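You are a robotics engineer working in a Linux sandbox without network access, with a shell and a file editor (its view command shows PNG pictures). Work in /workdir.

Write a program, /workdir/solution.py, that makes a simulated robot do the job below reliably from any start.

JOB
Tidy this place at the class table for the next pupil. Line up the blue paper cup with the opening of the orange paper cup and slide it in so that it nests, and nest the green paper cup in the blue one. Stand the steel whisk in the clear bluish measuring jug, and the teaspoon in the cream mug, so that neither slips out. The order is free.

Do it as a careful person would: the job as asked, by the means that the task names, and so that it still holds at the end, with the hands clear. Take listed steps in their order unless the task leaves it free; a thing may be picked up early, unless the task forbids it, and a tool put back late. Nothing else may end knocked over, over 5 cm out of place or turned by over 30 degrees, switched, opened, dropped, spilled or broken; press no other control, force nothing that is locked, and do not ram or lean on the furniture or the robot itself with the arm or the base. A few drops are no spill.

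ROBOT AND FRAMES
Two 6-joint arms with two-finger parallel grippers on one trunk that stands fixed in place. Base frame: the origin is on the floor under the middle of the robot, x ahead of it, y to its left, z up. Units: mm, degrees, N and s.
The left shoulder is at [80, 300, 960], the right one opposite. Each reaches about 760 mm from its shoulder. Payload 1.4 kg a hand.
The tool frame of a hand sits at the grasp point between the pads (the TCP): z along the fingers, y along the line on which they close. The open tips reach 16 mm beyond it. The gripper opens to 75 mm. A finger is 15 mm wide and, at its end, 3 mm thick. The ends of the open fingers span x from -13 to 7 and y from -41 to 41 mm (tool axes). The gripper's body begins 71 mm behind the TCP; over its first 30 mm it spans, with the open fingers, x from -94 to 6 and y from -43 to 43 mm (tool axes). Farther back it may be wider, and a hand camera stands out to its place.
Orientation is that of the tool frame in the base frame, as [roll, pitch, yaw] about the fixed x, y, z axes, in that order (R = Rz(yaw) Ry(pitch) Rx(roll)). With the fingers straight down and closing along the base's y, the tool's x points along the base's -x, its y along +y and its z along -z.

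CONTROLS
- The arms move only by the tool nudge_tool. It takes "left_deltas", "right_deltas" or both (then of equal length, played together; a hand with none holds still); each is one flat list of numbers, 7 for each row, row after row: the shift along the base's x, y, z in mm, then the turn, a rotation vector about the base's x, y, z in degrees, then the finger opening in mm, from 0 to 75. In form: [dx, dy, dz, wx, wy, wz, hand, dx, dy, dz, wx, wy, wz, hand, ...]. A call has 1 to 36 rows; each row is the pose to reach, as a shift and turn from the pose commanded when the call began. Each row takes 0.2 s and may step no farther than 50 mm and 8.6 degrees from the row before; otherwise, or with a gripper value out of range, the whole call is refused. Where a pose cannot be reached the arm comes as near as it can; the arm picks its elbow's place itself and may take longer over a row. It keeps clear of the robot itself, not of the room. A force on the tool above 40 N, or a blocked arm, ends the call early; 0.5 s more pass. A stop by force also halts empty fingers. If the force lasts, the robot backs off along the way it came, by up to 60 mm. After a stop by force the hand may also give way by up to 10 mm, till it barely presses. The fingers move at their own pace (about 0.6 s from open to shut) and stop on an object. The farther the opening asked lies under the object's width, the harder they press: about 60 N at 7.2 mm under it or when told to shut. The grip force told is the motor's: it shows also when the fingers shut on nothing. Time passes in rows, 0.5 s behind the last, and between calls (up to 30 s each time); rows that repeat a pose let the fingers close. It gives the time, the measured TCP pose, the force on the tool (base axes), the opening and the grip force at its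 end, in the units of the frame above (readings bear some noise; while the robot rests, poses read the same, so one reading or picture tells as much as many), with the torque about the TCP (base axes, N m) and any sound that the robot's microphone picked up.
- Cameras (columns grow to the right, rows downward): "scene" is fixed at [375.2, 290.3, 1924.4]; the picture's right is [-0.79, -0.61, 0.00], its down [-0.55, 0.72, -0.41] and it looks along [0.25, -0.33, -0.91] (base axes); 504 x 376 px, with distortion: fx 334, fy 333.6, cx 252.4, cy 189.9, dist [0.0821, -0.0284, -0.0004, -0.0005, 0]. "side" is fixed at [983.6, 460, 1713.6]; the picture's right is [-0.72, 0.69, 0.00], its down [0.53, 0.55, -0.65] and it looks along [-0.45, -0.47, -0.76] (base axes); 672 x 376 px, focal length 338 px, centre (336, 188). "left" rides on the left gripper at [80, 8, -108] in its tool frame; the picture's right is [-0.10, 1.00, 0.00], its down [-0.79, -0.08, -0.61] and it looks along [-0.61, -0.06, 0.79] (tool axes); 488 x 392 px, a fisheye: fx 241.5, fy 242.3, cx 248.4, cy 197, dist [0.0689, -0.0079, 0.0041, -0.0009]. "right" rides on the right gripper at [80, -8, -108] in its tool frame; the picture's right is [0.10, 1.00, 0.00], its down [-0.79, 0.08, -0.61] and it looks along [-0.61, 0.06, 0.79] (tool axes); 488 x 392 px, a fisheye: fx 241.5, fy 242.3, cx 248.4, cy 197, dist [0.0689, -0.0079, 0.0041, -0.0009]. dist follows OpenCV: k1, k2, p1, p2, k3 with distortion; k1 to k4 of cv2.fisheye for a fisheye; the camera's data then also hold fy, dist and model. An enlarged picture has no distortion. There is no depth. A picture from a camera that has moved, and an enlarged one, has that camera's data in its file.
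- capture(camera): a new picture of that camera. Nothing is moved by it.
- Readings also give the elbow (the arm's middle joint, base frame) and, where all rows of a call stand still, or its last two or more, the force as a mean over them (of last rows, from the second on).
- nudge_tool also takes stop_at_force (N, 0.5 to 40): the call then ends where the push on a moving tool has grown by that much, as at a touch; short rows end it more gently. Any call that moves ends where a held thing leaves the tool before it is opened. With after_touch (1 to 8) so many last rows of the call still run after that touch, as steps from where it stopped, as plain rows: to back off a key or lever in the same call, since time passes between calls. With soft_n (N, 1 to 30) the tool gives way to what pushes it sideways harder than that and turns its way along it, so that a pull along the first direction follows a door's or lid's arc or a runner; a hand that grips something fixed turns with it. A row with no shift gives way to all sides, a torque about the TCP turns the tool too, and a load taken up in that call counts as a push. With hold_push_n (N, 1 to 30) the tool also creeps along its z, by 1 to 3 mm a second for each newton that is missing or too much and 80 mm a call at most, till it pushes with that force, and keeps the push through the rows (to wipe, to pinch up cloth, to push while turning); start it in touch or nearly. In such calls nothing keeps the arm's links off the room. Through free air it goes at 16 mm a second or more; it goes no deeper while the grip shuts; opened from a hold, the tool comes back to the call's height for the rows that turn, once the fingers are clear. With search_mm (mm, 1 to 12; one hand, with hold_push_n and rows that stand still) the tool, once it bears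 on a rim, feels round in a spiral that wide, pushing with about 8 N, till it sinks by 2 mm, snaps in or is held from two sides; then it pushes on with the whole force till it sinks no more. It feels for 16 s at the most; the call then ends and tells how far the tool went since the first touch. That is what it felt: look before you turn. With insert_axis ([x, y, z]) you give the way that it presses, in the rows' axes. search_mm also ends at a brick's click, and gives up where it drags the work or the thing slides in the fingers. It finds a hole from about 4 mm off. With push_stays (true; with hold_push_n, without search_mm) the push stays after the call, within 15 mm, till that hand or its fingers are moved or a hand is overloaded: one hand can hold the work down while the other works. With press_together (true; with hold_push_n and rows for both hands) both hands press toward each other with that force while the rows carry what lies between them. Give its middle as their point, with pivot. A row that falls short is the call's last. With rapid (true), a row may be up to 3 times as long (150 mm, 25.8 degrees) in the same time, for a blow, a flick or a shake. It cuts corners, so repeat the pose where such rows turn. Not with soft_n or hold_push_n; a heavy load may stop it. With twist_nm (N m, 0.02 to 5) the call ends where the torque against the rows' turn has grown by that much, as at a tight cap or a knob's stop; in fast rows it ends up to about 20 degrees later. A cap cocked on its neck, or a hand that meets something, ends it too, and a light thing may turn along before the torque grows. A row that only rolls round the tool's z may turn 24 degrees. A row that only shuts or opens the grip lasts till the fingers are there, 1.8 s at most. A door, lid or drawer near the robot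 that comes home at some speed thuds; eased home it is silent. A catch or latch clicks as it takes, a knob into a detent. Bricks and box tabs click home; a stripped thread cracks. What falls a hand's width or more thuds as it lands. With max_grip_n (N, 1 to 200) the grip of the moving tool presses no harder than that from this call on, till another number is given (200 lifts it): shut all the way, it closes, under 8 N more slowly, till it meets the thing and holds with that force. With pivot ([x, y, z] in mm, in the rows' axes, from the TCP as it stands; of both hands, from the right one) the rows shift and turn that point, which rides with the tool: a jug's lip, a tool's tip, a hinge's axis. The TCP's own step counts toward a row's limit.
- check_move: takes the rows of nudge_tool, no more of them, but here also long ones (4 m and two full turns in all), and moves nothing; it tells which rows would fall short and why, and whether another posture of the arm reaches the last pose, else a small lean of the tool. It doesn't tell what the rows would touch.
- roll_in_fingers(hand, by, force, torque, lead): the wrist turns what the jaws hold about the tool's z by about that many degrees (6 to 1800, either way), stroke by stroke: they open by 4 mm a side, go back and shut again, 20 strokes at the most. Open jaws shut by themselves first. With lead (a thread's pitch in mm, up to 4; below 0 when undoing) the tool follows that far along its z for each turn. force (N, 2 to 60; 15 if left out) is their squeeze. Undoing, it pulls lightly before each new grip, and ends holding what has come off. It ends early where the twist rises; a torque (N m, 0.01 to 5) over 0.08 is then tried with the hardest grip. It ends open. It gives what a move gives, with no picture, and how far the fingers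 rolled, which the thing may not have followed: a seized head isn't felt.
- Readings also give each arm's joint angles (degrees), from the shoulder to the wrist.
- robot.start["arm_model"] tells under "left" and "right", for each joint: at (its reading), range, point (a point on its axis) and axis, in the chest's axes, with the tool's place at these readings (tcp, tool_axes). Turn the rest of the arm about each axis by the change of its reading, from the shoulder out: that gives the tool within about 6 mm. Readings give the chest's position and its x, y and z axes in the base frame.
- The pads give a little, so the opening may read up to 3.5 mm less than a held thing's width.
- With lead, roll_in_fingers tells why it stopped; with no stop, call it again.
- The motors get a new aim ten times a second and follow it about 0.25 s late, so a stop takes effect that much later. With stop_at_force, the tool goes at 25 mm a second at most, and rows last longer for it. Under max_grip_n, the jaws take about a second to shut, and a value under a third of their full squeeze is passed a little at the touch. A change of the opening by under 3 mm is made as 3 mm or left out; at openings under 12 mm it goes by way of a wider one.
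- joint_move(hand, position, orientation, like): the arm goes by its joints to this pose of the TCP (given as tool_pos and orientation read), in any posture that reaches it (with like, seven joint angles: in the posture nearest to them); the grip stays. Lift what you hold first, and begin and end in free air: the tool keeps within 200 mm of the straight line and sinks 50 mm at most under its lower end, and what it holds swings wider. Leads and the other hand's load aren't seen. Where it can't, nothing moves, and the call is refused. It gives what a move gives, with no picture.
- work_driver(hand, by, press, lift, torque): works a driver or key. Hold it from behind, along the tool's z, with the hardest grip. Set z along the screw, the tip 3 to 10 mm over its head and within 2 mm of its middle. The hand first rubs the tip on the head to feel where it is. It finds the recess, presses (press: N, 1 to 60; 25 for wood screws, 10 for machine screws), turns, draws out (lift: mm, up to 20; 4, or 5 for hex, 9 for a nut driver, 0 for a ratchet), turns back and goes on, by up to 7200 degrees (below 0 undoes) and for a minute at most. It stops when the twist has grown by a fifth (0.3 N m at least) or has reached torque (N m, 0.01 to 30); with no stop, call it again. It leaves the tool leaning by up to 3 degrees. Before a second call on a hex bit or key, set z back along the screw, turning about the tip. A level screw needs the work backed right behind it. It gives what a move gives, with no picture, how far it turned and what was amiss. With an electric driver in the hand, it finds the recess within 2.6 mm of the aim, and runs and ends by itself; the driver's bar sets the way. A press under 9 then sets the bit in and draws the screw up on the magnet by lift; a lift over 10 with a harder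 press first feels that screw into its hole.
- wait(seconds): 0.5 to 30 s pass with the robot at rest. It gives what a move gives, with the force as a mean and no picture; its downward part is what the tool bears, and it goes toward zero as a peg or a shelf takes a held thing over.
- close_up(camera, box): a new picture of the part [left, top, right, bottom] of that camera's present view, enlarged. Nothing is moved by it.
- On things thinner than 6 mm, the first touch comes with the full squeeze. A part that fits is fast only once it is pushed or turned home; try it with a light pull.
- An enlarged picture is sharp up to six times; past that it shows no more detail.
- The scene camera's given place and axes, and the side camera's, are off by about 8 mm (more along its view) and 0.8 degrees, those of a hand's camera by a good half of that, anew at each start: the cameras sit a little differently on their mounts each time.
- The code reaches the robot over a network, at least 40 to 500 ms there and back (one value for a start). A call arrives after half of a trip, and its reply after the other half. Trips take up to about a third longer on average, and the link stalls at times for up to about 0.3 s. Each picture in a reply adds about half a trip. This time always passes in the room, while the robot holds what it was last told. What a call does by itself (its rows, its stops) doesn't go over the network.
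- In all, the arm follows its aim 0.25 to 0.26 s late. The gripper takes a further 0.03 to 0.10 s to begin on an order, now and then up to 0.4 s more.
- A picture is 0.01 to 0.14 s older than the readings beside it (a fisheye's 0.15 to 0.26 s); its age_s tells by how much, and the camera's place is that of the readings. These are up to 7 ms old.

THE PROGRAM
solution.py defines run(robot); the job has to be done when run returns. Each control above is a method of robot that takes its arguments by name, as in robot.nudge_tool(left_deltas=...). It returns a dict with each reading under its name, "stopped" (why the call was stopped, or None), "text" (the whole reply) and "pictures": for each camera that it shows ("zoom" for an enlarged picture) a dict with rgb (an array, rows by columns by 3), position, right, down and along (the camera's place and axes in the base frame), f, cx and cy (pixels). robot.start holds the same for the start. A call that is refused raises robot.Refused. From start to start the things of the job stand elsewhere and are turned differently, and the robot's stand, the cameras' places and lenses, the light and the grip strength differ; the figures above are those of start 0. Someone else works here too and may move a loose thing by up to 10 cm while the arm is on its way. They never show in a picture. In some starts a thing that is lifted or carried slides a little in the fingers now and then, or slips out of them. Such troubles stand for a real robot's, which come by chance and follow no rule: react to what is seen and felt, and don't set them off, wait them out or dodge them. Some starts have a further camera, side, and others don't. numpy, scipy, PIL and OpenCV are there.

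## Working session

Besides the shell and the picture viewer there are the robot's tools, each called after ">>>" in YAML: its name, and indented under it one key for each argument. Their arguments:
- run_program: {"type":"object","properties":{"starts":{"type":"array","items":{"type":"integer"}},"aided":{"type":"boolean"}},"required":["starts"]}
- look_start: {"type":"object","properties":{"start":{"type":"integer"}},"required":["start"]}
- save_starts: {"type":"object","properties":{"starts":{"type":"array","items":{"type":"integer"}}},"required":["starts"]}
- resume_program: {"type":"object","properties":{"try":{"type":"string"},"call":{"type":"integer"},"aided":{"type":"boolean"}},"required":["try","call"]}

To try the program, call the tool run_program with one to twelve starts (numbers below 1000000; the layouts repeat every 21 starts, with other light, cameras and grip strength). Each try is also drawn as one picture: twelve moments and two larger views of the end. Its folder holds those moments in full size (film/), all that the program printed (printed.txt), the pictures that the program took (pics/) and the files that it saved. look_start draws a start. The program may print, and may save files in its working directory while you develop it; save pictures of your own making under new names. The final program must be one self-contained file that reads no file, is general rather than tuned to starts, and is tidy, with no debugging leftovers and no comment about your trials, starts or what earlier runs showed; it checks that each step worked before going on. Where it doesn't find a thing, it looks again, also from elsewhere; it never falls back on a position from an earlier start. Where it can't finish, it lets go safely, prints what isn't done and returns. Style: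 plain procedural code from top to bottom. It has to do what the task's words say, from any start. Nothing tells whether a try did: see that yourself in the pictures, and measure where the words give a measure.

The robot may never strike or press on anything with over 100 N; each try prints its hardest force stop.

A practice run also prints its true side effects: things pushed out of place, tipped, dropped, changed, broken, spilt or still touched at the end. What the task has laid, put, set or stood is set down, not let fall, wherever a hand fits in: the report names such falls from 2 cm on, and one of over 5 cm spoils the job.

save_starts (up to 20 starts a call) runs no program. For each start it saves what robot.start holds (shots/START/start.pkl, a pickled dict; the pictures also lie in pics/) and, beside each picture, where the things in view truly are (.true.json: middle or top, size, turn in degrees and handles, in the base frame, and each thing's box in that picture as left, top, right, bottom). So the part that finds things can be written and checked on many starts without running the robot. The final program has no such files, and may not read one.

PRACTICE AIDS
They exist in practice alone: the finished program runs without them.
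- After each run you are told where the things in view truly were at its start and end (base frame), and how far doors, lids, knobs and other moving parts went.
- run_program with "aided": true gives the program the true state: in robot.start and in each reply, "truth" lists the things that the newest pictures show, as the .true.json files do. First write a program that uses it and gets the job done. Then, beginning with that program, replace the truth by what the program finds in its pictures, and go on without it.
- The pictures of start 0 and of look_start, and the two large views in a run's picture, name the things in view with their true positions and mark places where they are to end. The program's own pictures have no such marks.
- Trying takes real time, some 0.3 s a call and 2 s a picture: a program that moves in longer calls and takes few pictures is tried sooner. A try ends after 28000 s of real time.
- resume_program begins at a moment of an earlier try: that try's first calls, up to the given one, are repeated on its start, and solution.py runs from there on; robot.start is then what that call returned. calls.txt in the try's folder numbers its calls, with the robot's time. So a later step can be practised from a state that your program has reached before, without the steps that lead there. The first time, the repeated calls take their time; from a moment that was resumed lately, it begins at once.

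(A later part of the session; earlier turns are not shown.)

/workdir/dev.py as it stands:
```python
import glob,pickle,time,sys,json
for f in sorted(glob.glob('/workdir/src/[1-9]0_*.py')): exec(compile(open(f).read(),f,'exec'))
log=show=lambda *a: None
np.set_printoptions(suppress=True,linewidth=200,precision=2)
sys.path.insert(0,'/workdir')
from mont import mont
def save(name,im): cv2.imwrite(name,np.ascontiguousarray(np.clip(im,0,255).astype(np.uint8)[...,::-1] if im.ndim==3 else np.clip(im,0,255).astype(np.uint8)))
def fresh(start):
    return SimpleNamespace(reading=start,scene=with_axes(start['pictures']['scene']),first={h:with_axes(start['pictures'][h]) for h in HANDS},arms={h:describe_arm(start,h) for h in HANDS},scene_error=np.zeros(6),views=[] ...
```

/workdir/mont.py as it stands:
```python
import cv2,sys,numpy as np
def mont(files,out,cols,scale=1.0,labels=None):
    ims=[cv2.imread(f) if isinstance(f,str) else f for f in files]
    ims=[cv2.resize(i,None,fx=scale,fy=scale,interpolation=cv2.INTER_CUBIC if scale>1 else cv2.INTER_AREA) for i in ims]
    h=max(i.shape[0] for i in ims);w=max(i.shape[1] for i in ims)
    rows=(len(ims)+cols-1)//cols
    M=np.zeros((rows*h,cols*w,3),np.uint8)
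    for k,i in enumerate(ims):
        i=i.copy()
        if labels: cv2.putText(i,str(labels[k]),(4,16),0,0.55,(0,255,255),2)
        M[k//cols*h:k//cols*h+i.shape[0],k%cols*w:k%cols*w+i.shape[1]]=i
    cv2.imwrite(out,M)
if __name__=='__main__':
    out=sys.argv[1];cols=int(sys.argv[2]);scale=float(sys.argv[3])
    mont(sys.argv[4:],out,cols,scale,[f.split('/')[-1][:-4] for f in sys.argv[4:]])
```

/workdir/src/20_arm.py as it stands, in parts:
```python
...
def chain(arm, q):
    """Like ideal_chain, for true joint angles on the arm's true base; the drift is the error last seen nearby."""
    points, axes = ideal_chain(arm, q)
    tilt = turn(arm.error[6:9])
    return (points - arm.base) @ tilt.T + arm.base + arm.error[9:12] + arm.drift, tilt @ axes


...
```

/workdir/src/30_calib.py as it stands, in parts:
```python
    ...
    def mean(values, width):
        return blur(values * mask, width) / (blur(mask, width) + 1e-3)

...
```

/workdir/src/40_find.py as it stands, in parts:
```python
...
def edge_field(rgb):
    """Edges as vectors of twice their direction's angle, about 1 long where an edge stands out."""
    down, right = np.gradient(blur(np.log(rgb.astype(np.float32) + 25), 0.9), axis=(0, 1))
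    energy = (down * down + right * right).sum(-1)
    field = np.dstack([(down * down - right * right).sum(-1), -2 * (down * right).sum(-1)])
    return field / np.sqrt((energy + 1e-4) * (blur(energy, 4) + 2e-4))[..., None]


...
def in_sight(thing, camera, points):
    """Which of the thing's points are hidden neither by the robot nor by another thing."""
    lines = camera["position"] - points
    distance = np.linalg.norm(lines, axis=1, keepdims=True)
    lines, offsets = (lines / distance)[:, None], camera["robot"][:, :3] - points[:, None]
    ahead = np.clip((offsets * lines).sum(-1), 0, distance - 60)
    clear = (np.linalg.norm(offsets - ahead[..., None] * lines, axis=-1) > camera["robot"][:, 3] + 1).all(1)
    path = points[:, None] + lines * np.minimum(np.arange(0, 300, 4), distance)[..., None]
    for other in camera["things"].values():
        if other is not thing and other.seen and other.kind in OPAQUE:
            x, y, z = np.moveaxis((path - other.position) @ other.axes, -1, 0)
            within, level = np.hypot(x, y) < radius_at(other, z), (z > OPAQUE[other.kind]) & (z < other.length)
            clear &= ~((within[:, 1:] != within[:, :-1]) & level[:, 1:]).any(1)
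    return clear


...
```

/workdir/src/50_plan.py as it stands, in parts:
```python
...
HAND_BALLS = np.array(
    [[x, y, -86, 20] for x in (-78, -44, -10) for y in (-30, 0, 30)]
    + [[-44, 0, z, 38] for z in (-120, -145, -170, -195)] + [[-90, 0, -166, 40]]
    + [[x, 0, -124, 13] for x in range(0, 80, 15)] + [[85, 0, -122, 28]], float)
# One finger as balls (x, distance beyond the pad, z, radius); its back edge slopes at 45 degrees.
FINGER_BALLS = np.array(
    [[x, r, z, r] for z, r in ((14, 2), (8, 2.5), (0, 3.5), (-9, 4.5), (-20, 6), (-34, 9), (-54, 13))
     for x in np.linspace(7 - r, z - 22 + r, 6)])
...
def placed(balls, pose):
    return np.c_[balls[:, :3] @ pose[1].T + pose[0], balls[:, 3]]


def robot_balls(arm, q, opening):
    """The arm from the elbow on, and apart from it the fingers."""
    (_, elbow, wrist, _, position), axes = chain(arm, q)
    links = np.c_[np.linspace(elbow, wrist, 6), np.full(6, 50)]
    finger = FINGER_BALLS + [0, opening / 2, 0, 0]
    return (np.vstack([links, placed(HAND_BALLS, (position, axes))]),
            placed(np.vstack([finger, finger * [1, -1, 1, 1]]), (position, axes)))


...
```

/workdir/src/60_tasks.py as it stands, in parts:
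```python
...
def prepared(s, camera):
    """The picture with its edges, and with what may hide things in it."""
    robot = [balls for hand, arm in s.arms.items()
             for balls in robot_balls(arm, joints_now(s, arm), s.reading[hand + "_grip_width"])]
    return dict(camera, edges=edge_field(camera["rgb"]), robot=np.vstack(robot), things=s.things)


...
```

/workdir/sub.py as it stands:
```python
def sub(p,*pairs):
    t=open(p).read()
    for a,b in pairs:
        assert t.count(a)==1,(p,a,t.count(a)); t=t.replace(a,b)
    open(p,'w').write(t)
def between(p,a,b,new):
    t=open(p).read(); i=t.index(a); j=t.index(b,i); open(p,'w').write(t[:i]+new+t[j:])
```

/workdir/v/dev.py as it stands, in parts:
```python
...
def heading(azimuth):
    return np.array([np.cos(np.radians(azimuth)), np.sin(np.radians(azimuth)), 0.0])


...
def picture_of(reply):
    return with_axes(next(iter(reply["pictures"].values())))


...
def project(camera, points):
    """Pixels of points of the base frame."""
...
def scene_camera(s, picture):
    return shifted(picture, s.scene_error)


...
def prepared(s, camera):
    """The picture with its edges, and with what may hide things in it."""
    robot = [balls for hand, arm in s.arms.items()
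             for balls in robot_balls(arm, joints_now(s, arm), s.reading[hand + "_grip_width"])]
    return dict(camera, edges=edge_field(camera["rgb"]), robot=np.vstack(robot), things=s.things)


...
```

View /workdir/v/a.png

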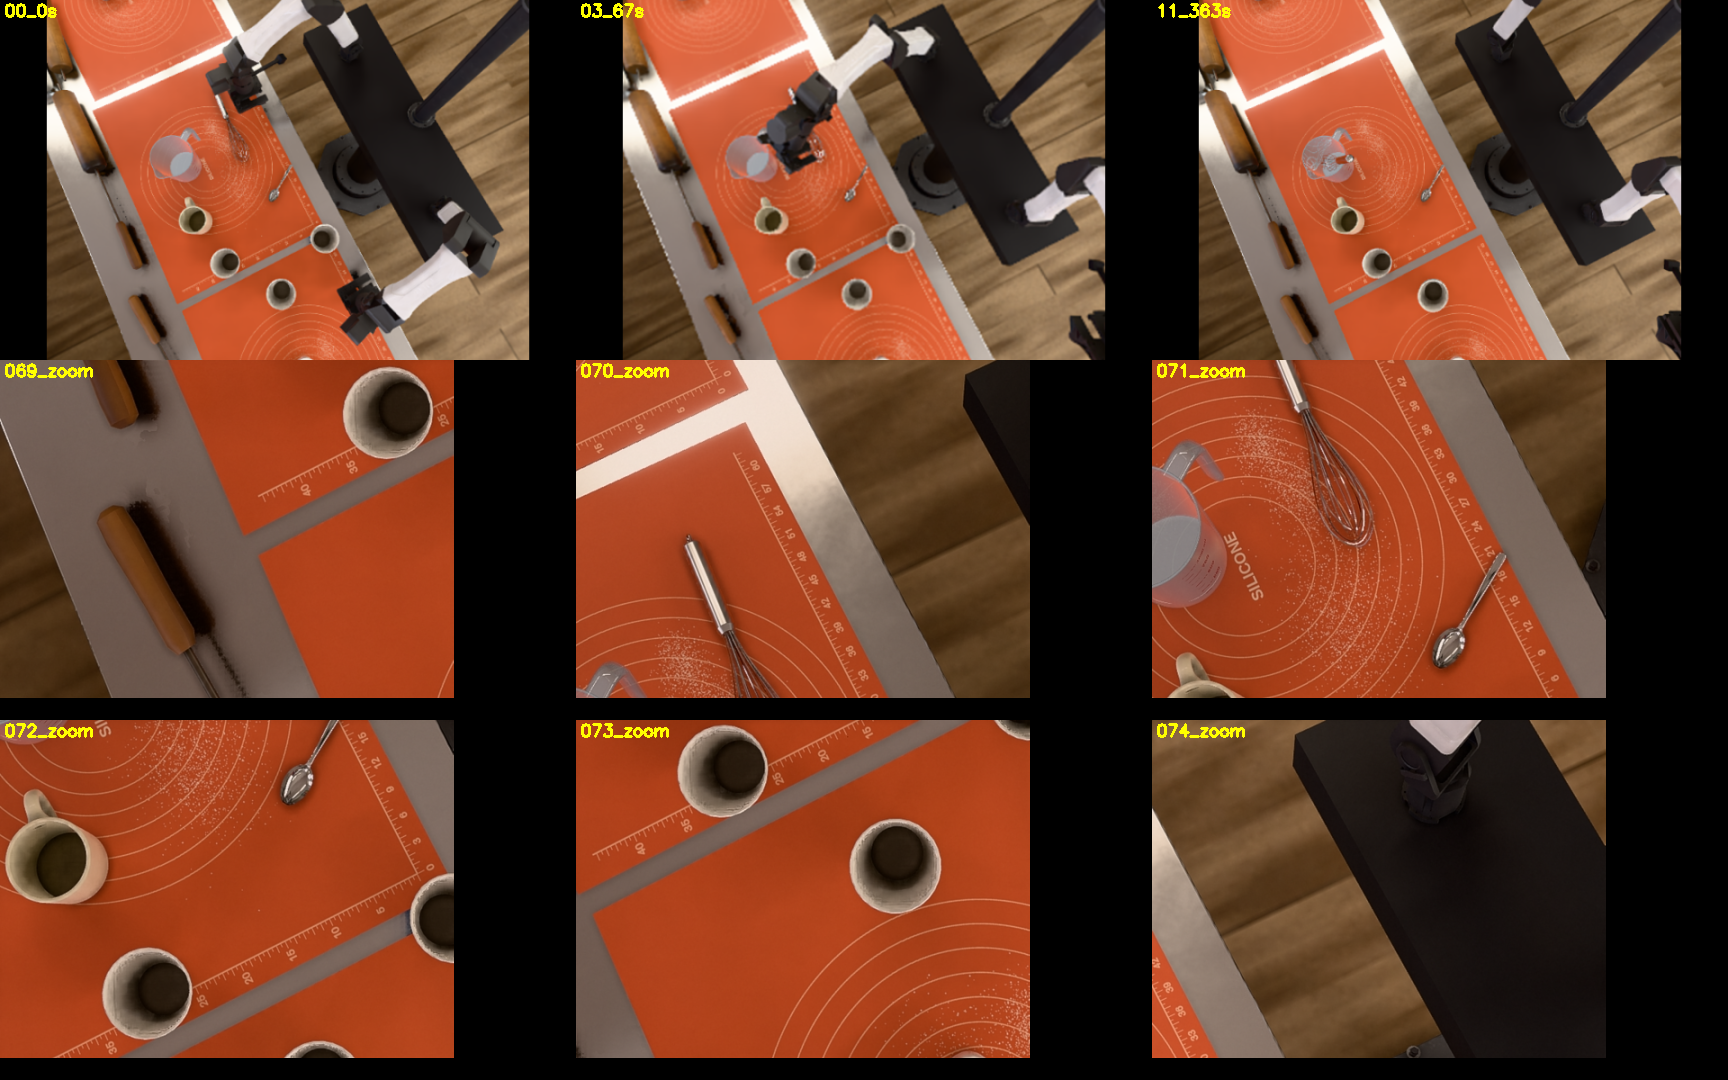

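```bash
cd /workdir; R=runs/038_start123; python mont.py v/a.png 2 1.0 $R/look12_*.jpg $R/look14_*.jpg $R/look23_*.jpg $R/look24_*.jpg $R/look11_*.jpg $R/look18_*.jpg; grep -E "^ \[(9|10|11|12|13|14|15|16|23|24|25|26)\]" $R/log.txt | sed -E 's/ +/ /g' | cut -c1-190; grep "~.*\(whisk\|teaspoon\)" $R/log.txt | head -8 | sed -E 's/ +/ /g'
```

```text
 [9] c108 located teaspoon mv [-6.6 1.5 -0. ] 0.4d L0.91 [1.3 0.9 1. 1. 1.1 1.4 1.3] [ 1.3 1.1 -0.1] T[ -1 -12 0] z858 t6/94 D [3. 0.9 0.7]
 [10] c112 located teaspoon mv [-1.2 0.2 -0. ] 0.7d L0.85 [1.4 0.4 1.3 1.3 1.1 1.2 1.3] [ 0.7 1.3 -0.6] T[ 0 -12 0] z858 t6/94 D [4.1 0.5 0.5]
 [11] c118 held teaspoon mv [-0.2 0.5 0.1] 1.0d L0.51 [0.9 1.4 1. ] [0.1 0.8 0.1] T[ -1 -13 -1] z884 t7/93 D [4.2 0.2 0.3]
 [12] c140 located teaspoon mv [-0.7 -6.3 -0. ] 0.0d L0.71 [ 1.1 1.1 0.7 1.3 0.9 1.4 -0.1] [0.8 0.7 0.3] T[-7 -4 0] z858 t13/94 D [1. 0.8 0.6]
 [13] c155 located teaspoon mv [-0.3 -7.3 -0. ] 0.0d L0.70 [0.9 1.1 0.9 1.3 0.9 1.4 0.2] [0.9 0.7 0.2] T[-7 -3 0] z858 t13/94 D [1. 0.2 0.5]
 [14] c170 located teaspoon mv [-0.5 -6.5 -0. ] 0.1d L0.58 [1. 1.1 1. 1.3 0.9 1.3 0.1] [ 0.9 0.7 -0. 0.2] T[-7 -3 0] z858 t13/94 D [1.2 0.6 0.5]
 [15] c185 located teaspoon mv [-0.5 -2.4 -0. ] 0.8d L0.64 [0.6 0.7 0.9 1. 1. 1.3 1. ] [ 0.9 1.2 -0.2 0.1] T[-7 -8 0] z858 t13/94 D [1.2 0.8 0.2]
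 [16] c200 located teaspoon mv [-0.2 -4.6 -0. ] 0.4d L0.78 [1.1 1.1 0.8 1.3 0.9 1.4 0.4] [1. 1. 0.] T[-7 -6 0] z858 t13/94 D [0.8 2.4 0.6]
 [23] c242 located whisk mv [-0.6 -6.3 0. ] 1.3d L0.74 [ 1.3 0.9 1.4 1. -0.4 0.6] [ 1.3 0.9 1.2 1.3 1.1 -0.1] T[-5 -7 7] z877 t3/94 D [-1.9 1.2 -0.7]
 [24] c257 located whisk mv [ 0.2 -7.5 0. ] 1.8d L0.67 [1.4 0.8 1.4 1. 0.1 0.5] [ 1.3 0.8 1.2 1.3 0.5 -0.2] T[-6 -6 7] z877 t3/94 D [-0.6 1. -0.6]
 [25] c272 located whisk mv [-0.5 -7.8 0. ] 1.2d L0.72 [1.4 0.8 1.4 1. 0.2 0.7] [ 1.3 0.9 1.2 1.2 0.5 -0.1] T[-5 -6 7] z877 t3/94 D [-1.4 1. -0.2]
 [26] c287 located whisk mv [-0.3 -6.4 0. ] 1.4d L0.64 [ 1.3 0.7 1.4 1. -0.1 0.6] [ 1.3 0.8 1.2 1.3 0.3 -0.1] T[-5 -7 7] z877 t3/94 D [-1.4 1.3 -0.7]
 ~ c58 located whisk mv [-2. -0.4 0. ] 0.6d L0.93 T[ -5 -13 7] z877 t3/94
 ~ c58 located teaspoon mv [ 0.3 2.4 -0. ] 2.7d L1.00 T[ -8 -10 0] z858 t6/94
 ~ c103 located whisk mv [-0.1 0.4 0. ] 0.1d L0.94 T[ -5 -13 7] z877 t3/94
 ~ c103 located teaspoon mv [ 0. 0. -0.] 0.1d L1.05 T[ -8 -10 0] z858 t6/94
 ~ c136 located whisk mv [ 1.5 -0. 0. ] 0.8d L0.93 T[ -6 -14 7] z877 t3/94
 ~ c136 located teaspoon mv [ 0.1 -0.6 -0. ] 0.2d L1.02 T[ -8 -10 0] z858 t13/94
 ~ c151 located whisk mv [ 0.2 -0.5 0. ] 0.0d L0.93 T[ -6 -14 7] z877 t3/94
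 ~ c151 located teaspoon mv [-0.1 0.7 -0. ] 0.1d L1.02 T[ -8 -11 0] z858 t13/94
```

View /workdir/v/a.png

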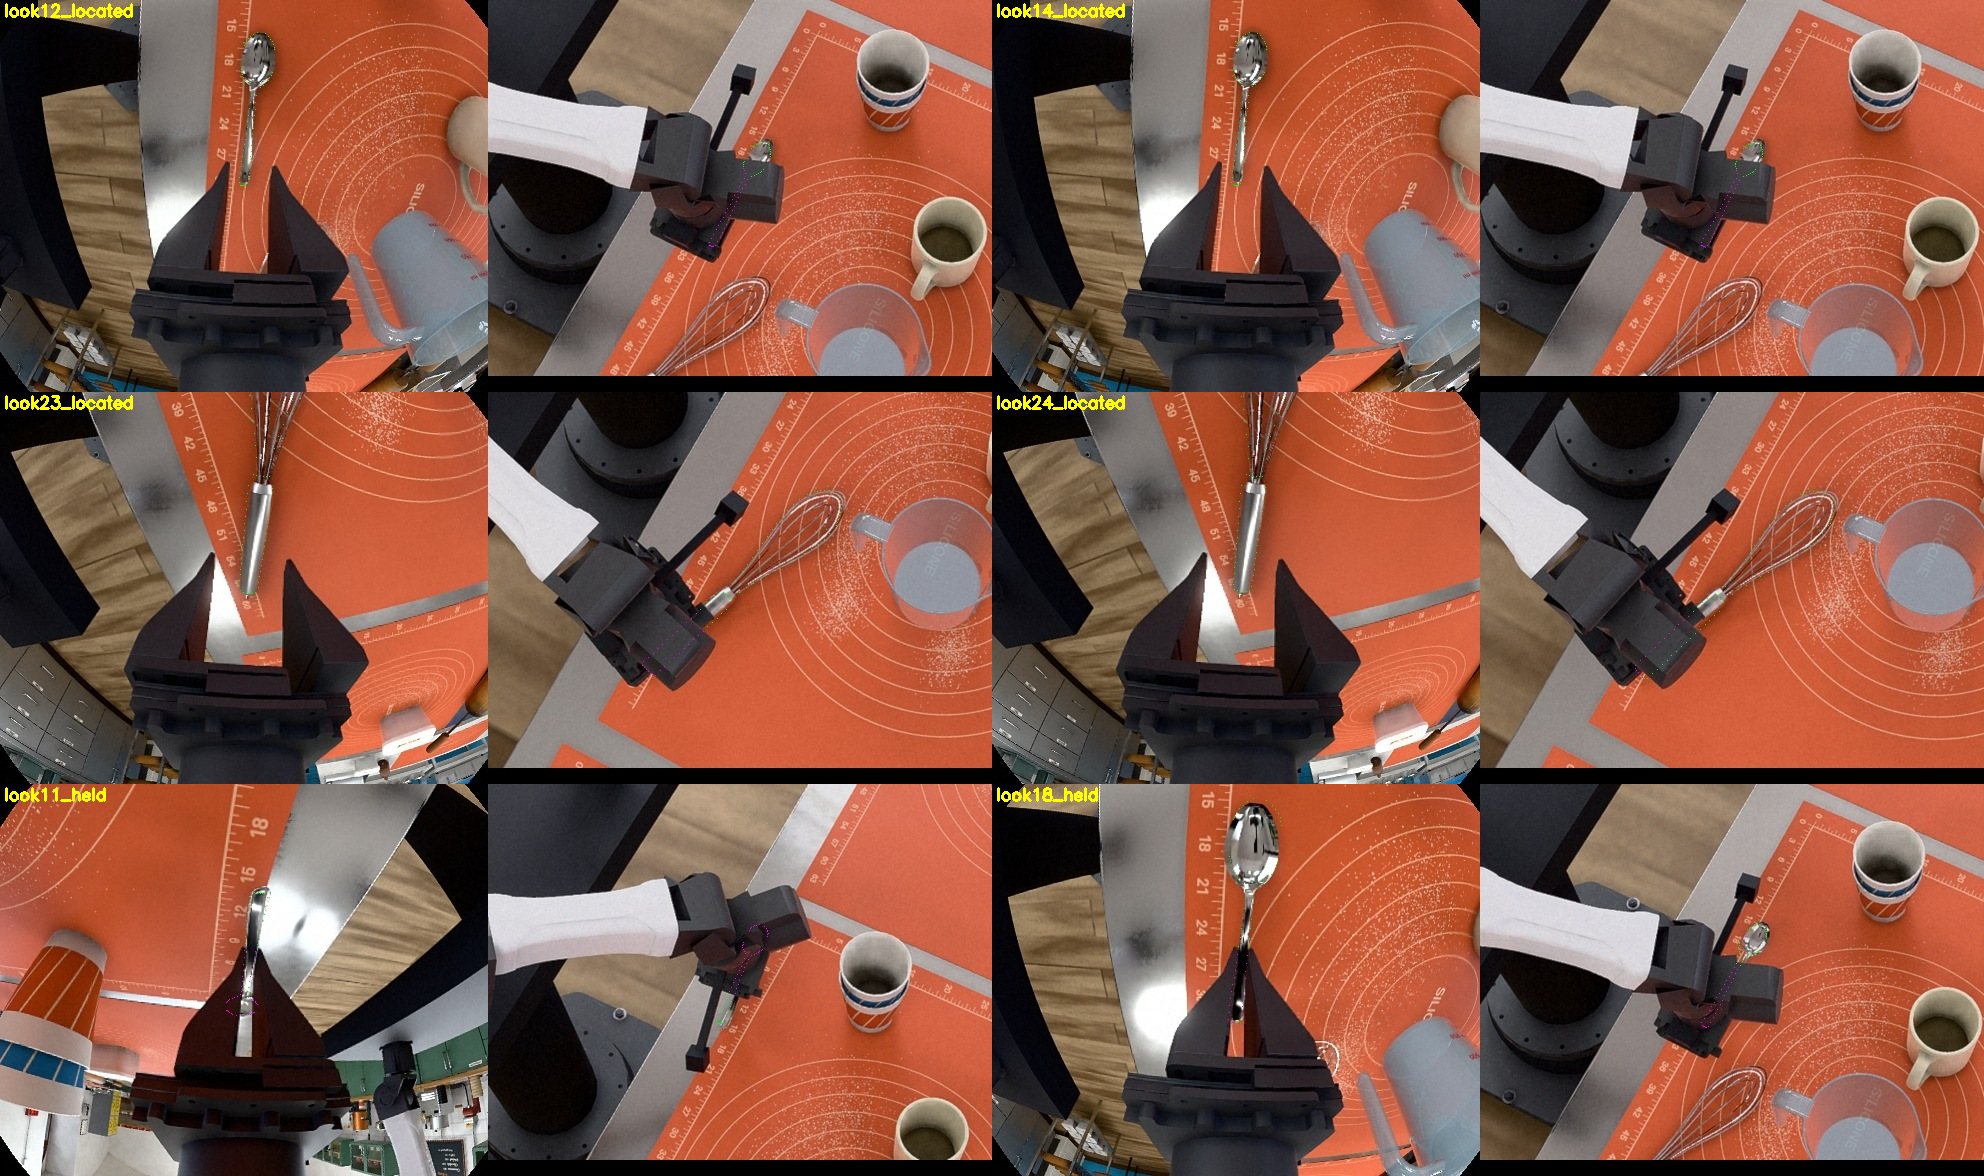

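```bash
cd /workdir; export OMP_NUM_THREADS=1; cat efirst.py; cat mkfirst.py; ls v/*.pkl v/first* 2>/dev/null | head; grep -n "def colour_shares" -A42 src/40_find.py | head -5; du -sh runs
```

```text
from elooks import *
D=pickle.load(open('v/first.pkl','rb')); res={}
exec(sys.argv[1] if len(sys.argv)>1 else '')
for run,kind,true,g,cams,t in D:
    cams=[dict(c,edges=edge_field(c['rgb'])) for c in cams]; L=[]
    for i in range(int(sys.argv[2]) if len(sys.argv)>2 else 3):
        fit_on_table(g,cams); L.append(likeness(g,cams))
    res.setdefault((kind,true),[]).append((run,L,(azimuth_of(g.axes[:,2])-t['yaw']+90)%180-90))
for k,v in res.items():
    A=np.array([L for _,L,_ in v]); o=np.argsort(A[:,0]*(1 if k[1] else -1))
    print(k,len(v),'median',np.round(np.median(A,0),2).tolist(),'worst',np.round(A.min(0) if k[1] else A.max(0),2).tolist())
    print('   ',[(v[i][0][1:],np.round(A[i],2).tolist()) for i in o[:5]])
    if k[1]: print('    yaw err',np.round([e for _,_,e in v]).astype(int).tolist())
"""first-survey candidates of the utensils, for every calibrated state"""
from elooks import *
import os
out=[]
for f in sorted(glob.glob('runs/0*/state2.pkl')):
    d=f.rsplit('/',1)[0]; s=pickle.load(open(f,'rb')); C=pickle.load(open(d+'/calls.pkl','rb'))
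    T=C[0][2].get('truth')
    if not T: continue
    for arm in s.arms.values(): arm.__dict__.setdefault('drift',np.zeros(3))
    s.things={name: make_thing(name.split()[-1], np.zeros(3), np.eye(3)) for name in NAMES}; map_table(s)
    above=[prepared(s,scene_camera(s,t)) for t in s.tiles]
    for kind in ('whisk','teaspoon'):
        c=candidates(s,above,kind,0,3); t=[t for t in T if t['name']==kind][0]
        for score,g in c:
            true=np.hypot(*(middle_of(g)-t['centre'])[:2])<30
            cams=[{k:v for k,v in x.items() if k!='edges'} for x in above if len(visible_outline(g,x)[0])]
            out.append((d[5:],kind,true,g,cams,t))
    print(d,end=' ',flush=True)
pickle.dump(out,open('v/first.pkl','wb'))
v/first.pkl
v/first.pkl
v/noway.pkl
v/s1.pkl
v/s5.pkl
312:def colour_shares(place, cameras, low, high):
313-    """The share of each colour on the wall of a vessel at this place, between two heights."""
314-    seen = [np.zeros((0, 3))]
315-    for camera in cameras:
316-        eye = (camera["position"] - place.position) @ place.axes
7.8G	runs
```

```bash
cd /workdir; export OMP_NUM_THREADS=1; cat > vballs.py <<'E'
exec(open('dev.py').read())
run=sys.argv[1]; s=pickle.load(open(f'runs/{run}/state2.pkl','rb')); C=pickle.load(open(f'runs/{run}/calls.pkl','rb'))
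ims=[]
for c in [int(a) for a in sys.argv[2:]]:
    assert C[c][0]=='close_up',c
    s.reading=C[c-2][2]; cam=prepared(s,scene_camera(s,picture_of(C[c][2])))
    im=np.clip(255*(cam['rgb']/255.)**0.55,0,255).astype(np.uint8)[...,::-1].copy()
    m=np.zeros(im.shape[:2],np.uint8)
    for b in cam['robot']:
        u,v=project(cam,b[:3]); z=(b[:3]-cam['position'])@cam['axes'][:,2]
        if abs(u)<3000 and abs(v)<3000: cv2.circle(m,(int(u),int(v)),int(round(cam['f']*b[3]/z)),1,-1)
    cv2.drawContours(im,cv2.findContours(m,cv2.RETR_LIST,cv2.CHAIN_APPROX_NONE)[0],-1,(0,255,0),1); ims.append(im)
mont(ims,'v/a.png',3,1.25,sys.argv[2:])
E
python vballs.py 038_start123 62 80 108 140 217 242
```

```text
(no output)
```

View /workdir/v/a.png

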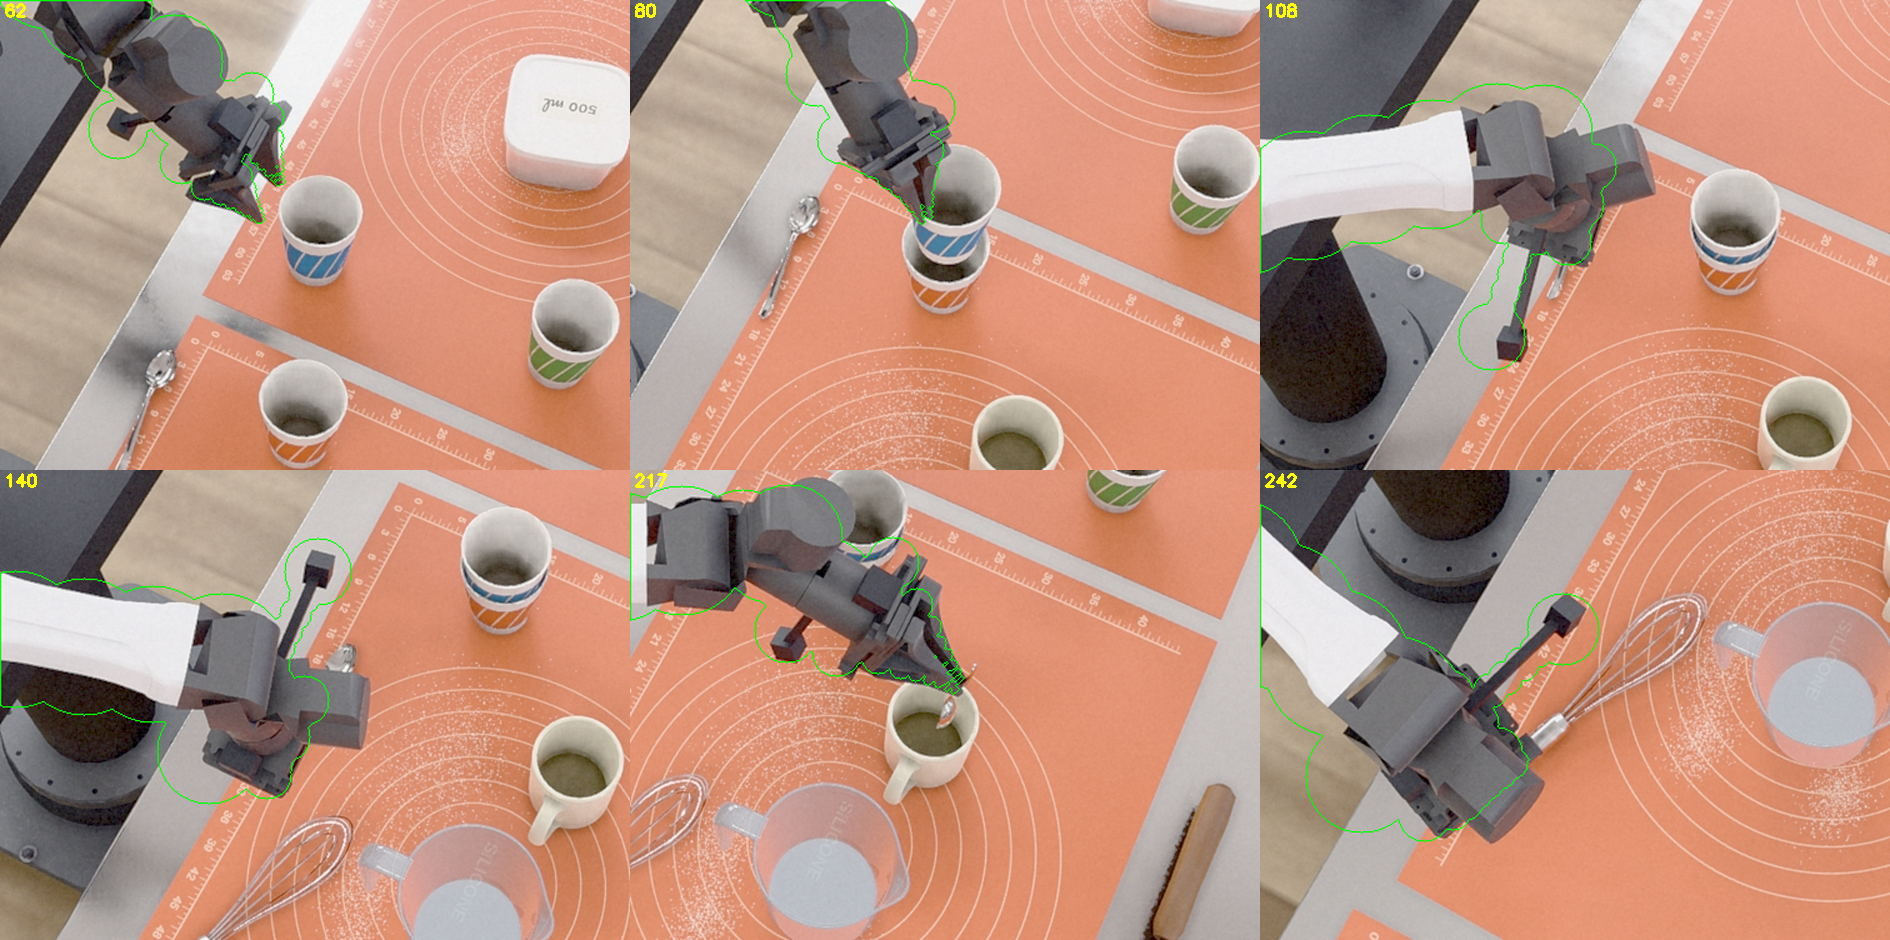

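>>> save_starts:
  starts: [200,201,202,203,204,205,206,207,208,209,210,211,212,213,214,215,216,217,218,219]

```text
shots/200: start.pkl, pics/000_scene.true.json, pics/000_right.true.json, pics/000_left.true.json, pics/000_side.true.json
shots/201: start.pkl, pics/000_scene.true.json, pics/000_right.true.json, pics/000_left.true.json, pics/000_side.true.json
shots/202: start.pkl, pics/000_scene.true.json, pics/000_right.true.json, pics/000_left.true.json, pics/000_side.true.json
shots/203: start.pkl, pics/000_scene.true.json, pics/000_right.true.json, pics/000_left.true.json, pics/000_side.true.json
shots/204: start.pkl, pics/000_scene.true.json, pics/000_right.true.json, pics/000_left.true.json, pics/000_side.true.json
shots/205: start.pkl, pics/000_scene.true.json, pics/000_right.true.json, pics/000_left.true.json, pics/000_side.true.json
shots/206: start.pkl, pics/000_scene.true.json, pics/000_right.true.json, pics/000_left.true.json, pics/000_side.true.json
shots/207: start.pkl, pics/000_scene.true.json, pics/000_right.true.json, pics/000_left.true.json, pics/000_side.true.json
shots/208: start.pkl, pics/000_scene.true.json, pics/000_right.true.json, pics/000_left.true.json, pics/000_side.true.json
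shots/209: start.pkl, pics/000_scene.true.json, pics/000_right.true.json, pics/000_left.true.json, pics/000_side.true.json
shots/210: start.pkl, pics/000_scene.true.json, pics/000_right.true.json, pics/000_left.true.json, pics/000_side.true.json
shots/211: start.pkl, pics/000_scene.true.json, pics/000_right.true.json, pics/000_left.true.json, pics/000_side.true.json
shots/212: start.pkl, pics/000_scene.true.json, pics/000_right.true.json, pics/000_left.true.json, pics/000_side.true.json
shots/213: start.pkl, pics/000_scene.true.json, pics/000_right.true.json, pics/000_left.true.json, pics/000_side.true.json
shots/214: start.pkl, pics/000_scene.true.json, pics/000_right.true.json, pics/000_left.true.json, pics/000_side.true.json
shots/215: start.pkl, pics/000_scene.true.json, pics/000_right.true.json, pics/000_left.true.json, pics/000_side.true.json
shots/216: start.pkl, pics/000_scene.true.json, pics/000_right.true.json, pics/000_left.true.json, pics/000_side.true.json
shots/217: start.pkl, pics/000_scene.true.json, pics/000_right.true.json, pics/000_left.true.json, pics/000_side.true.json
shots/218: start.pkl, pics/000_scene.true.json, pics/000_right.true.json, pics/000_left.true.json, pics/000_side.true.json
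shots/219: start.pkl, pics/000_scene.true.json, pics/000_right.true.json, pics/000_left.true.json, pics/000_side.true.json
```

>>> save_starts:
  starts: [220,221,222,223,224,225,226,227,228,229,230,231,232,233,234,235,236,237,238,239]

```text
shots/220: start.pkl, pics/000_scene.true.json, pics/000_right.true.json, pics/000_left.true.json, pics/000_side.true.json
shots/221: start.pkl, pics/000_scene.true.json, pics/000_right.true.json, pics/000_left.true.json, pics/000_side.true.json
shots/222: start.pkl, pics/000_scene.true.json, pics/000_right.true.json, pics/000_left.true.json, pics/000_side.true.json
shots/223: start.pkl, pics/000_scene.true.json, pics/000_right.true.json, pics/000_left.true.json, pics/000_side.true.json
shots/224: start.pkl, pics/000_scene.true.json, pics/000_right.true.json, pics/000_left.true.json, pics/000_side.true.json
shots/225: start.pkl, pics/000_scene.true.json, pics/000_right.true.json, pics/000_left.true.json, pics/000_side.true.json
shots/226: start.pkl, pics/000_scene.true.json, pics/000_right.true.json, pics/000_left.true.json, pics/000_side.true.json
shots/227: start.pkl, pics/000_scene.true.json, pics/000_right.true.json, pics/000_left.true.json, pics/000_side.true.json
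shots/228: start.pkl, pics/000_scene.true.json, pics/000_right.true.json, pics/000_left.true.json, pics/000_side.true.json
shots/229: start.pkl, pics/000_scene.true.json, pics/000_right.true.json, pics/000_left.true.json, pics/000_side.true.json
shots/230: start.pkl, pics/000_scene.true.json, pics/000_right.true.json, pics/000_left.true.json, pics/000_side.true.json
shots/231: start.pkl, pics/000_scene.true.json, pics/000_right.true.json, pics/000_left.true.json, pics/000_side.true.json
shots/232: start.pkl, pics/000_scene.true.json, pics/000_right.true.json, pics/000_left.true.json, pics/000_side.true.json
shots/233: start.pkl, pics/000_scene.true.json, pics/000_right.true.json, pics/000_left.true.json, pics/000_side.true.json
shots/234: start.pkl, pics/000_scene.true.json, pics/000_right.true.json, pics/000_left.true.json, pics/000_side.true.json
shots/235: start.pkl, pics/000_scene.true.json, pics/000_right.true.json, pics/000_left.true.json, pics/000_side.true.json
shots/236: start.pkl, pics/000_scene.true.json, pics/000_right.true.json, pics/000_left.true.json, pics/000_side.true.json
shots/237: start.pkl, pics/000_scene.true.json, pics/000_right.true.json, pics/000_left.true.json, pics/000_side.true.json
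shots/238: start.pkl, pics/000_scene.true.json, pics/000_right.true.json, pics/000_left.true.json, pics/000_side.true.json
shots/239: start.pkl, pics/000_scene.true.json, pics/000_right.true.json, pics/000_left.true.json, pics/000_side.true.json
```

```bash
cd /workdir; export OMP_NUM_THREADS=1; python - <<'E'
from sub import *
sub('src/50_plan.py',
('''for z in (-120, -145, -170, -195)] + [[-90, 0, -166, 40]]
''','''for z in (-120, -145, -170, -195)]
'''),
('''    finger = FINGER_BALLS + [0, opening / 2, 0, 0]
    return (np.vstack([links, placed(HAND_BALLS, (position, axes))]),
''','''    wrist_motor = np.r_[centre - axes @ heading(arm.side * q[5]) * 52, 40]
    finger = FINGER_BALLS + [0, opening / 2, 0, 0]
    return (np.vstack([links, wrist_motor, placed(HAND_BALLS, (position, axes))]),
'''),
('(_, elbow, wrist, _, position), axes = chain(arm, q)','(_, elbow, wrist, centre, position), axes = chain(arm, q)'))
sub('src/60_tasks.py',
('''    return dict(camera, edges=edge_field(camera["rgb"]), robot=np.vstack(robot), things=s.things)''',
'''    margin = [0, 0, 0, 1 if "arm" in camera else 7]
    return dict(camera, edges=edge_field(camera["rgb"]), robot=np.vstack(robot) + margin, things=s.things)'''))
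sub('src/40_find.py',('> camera["robot"][:, 3] + 1).all(1)','> camera["robot"][:, 3]).all(1)'))
E
python vballs.py 038_start123 62 80 108 140 217 242; python - <<'E'
import pickle,glob,numpy as np
for n in list(range(0,21))+list(range(200,240)):
    st=pickle.load(open(f'/workdir/shots/{n}/start.pkl','rb')); c=st['pictures']['scene']
    print(n,n%21,np.round(c['position']).astype(int).tolist(),round(c['f']),c['rgb'].shape[:2],int(c['rgb'].mean()),'|' if n%2==0 else '\n',end='')
E
```

```text
0 0 [375, 290, 1924] 334 (376, 504) 105 |1 1 [298, 196, 1894] 351 (376, 504) 95 
2 2 [734, -98, 1962] 355 (376, 504) 94 |3 3 [493, 163, 2031] 336 (376, 504) 96 
4 4 [765, 14, 1959] 446 (376, 504) 100 |5 5 [523, 246, 1947] 376 (376, 504) 99 
6 6 [286, -107, 1908] 498 (376, 504) 78 |7 7 [541, -101, 1949] 377 (376, 504) 94 
8 8 [572, -133, 1955] 362 (376, 504) 91 |9 9 [249, 62, 1959] 322 (376, 504) 85 
10 10 [127, 20, 1860] 385 (376, 504) 101 |11 11 [748, 158, 1891] 388 (376, 504) 79 
12 12 [528, 215, 1975] 343 (376, 504) 89 |13 13 [617, -2, 1968] 429 (376, 504) 90 
14 14 [459, -172, 1948] 463 (376, 504) 94 |15 15 [690, 330, 2066] 393 (376, 504) 90 
16 16 [584, 337, 2009] 278 (376, 504) 91 |17 17 [608, -241, 1930] 370 (376, 504) 90 
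18 18 [358, 28, 2009] 498 (376, 504) 104 |19 19 [399, 84, 2004] 234 (376, 504) 90 
20 20 [310, 95, 1952] 296 (376, 504) 87 |200 11 [697, 174, 1898] 376 (376, 504) 79 |201 12 [604, -51, 2071] 341 (376, 504) 102 
202 13 [305, -282, 1907] 454 (376, 504) 77 |203 14 [295, 34, 1926] 347 (376, 504) 85 
204 15 [454, 97, 2096] 441 (376, 504) 86 |205 16 [609, 274, 2027] 290 (376, 504) 98 
206 17 [515, 282, 1884] 390 (376, 504) 96 |207 18 [601, -527, 2278] 460 (376, 504) 77 
208 19 [718, -177, 1984] 316 (376, 504) 88 |209 20 [586, 216, 1940] 396 (376, 504) 95 
210 0 [261, 150, 1935] 345 (376, 504) 87 |211 1 [549, 89, 1955] 441 (376, 504) 79 
212 2 [614, 171, 1977] 415 (376, 504) 105 |213 3 [307, 106, 2024] 293 (376, 504) 111 
214 4 [458, 146, 1957] 362 (376, 504) 86 |215 5 [650, -67, 1993] 428 (376, 504) 93 
216 6 [583, -262, 1918] 410 (376, 504) 77 |217 7 [353, -51, 1929] 467 (376, 504) 95 
218 8 [552, -46, 1967] 299 (376, 504) 80 |219 9 [350, 99, 1974] 286 (376, 504) 89 
220 10 [474, -270, 1890] 464 (376, 504) 95 |221 11 [631, 64, 1924] 427 (376, 504) 85 
222 12 [436, -9, 1990] 394 (376, 504) 106 |223 13 [571, -312, 1934] 413 (376, 504) 87 
224 14 [493, -359, 1901] 403 (376, 504) 83 |225 15 [773, 300, 2056] 402 (376, 504) 98 
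226 16 [614, -14, 2069] 356 (376, 504) 110 |227 17 [304, 154, 1907] 339 (376, 504) 88 
228 18 [337, 119, 1993] 361 (376, 504) 95 |229 19 [304, -109, 1999] 378 (376, 504) 84 
230 20 [314, 54, 1954] 331 (376, 504) 105 |231 0 [639, 43, 1988] 321 (376, 504) 101 
232 1 [702, -124, 1954] 409 (376, 504) 100 |233 2 [400, 296, 1946] 399 (376, 504) 85 
234 3 [627, 294, 1983] 289 (376, 504) 118 |235 4 [344, 138, 1938] 353 (376, 504) 103 
236 5 [206, 121, 1930] 347 (376, 504) 90 |237 6 [493, -78, 1947] 464 (376, 504) 92 
238 7 [554, -202, 1934] 427 (376, 504) 111 |239 8 [699, -124, 1943] 314 (376, 504) 71 
```

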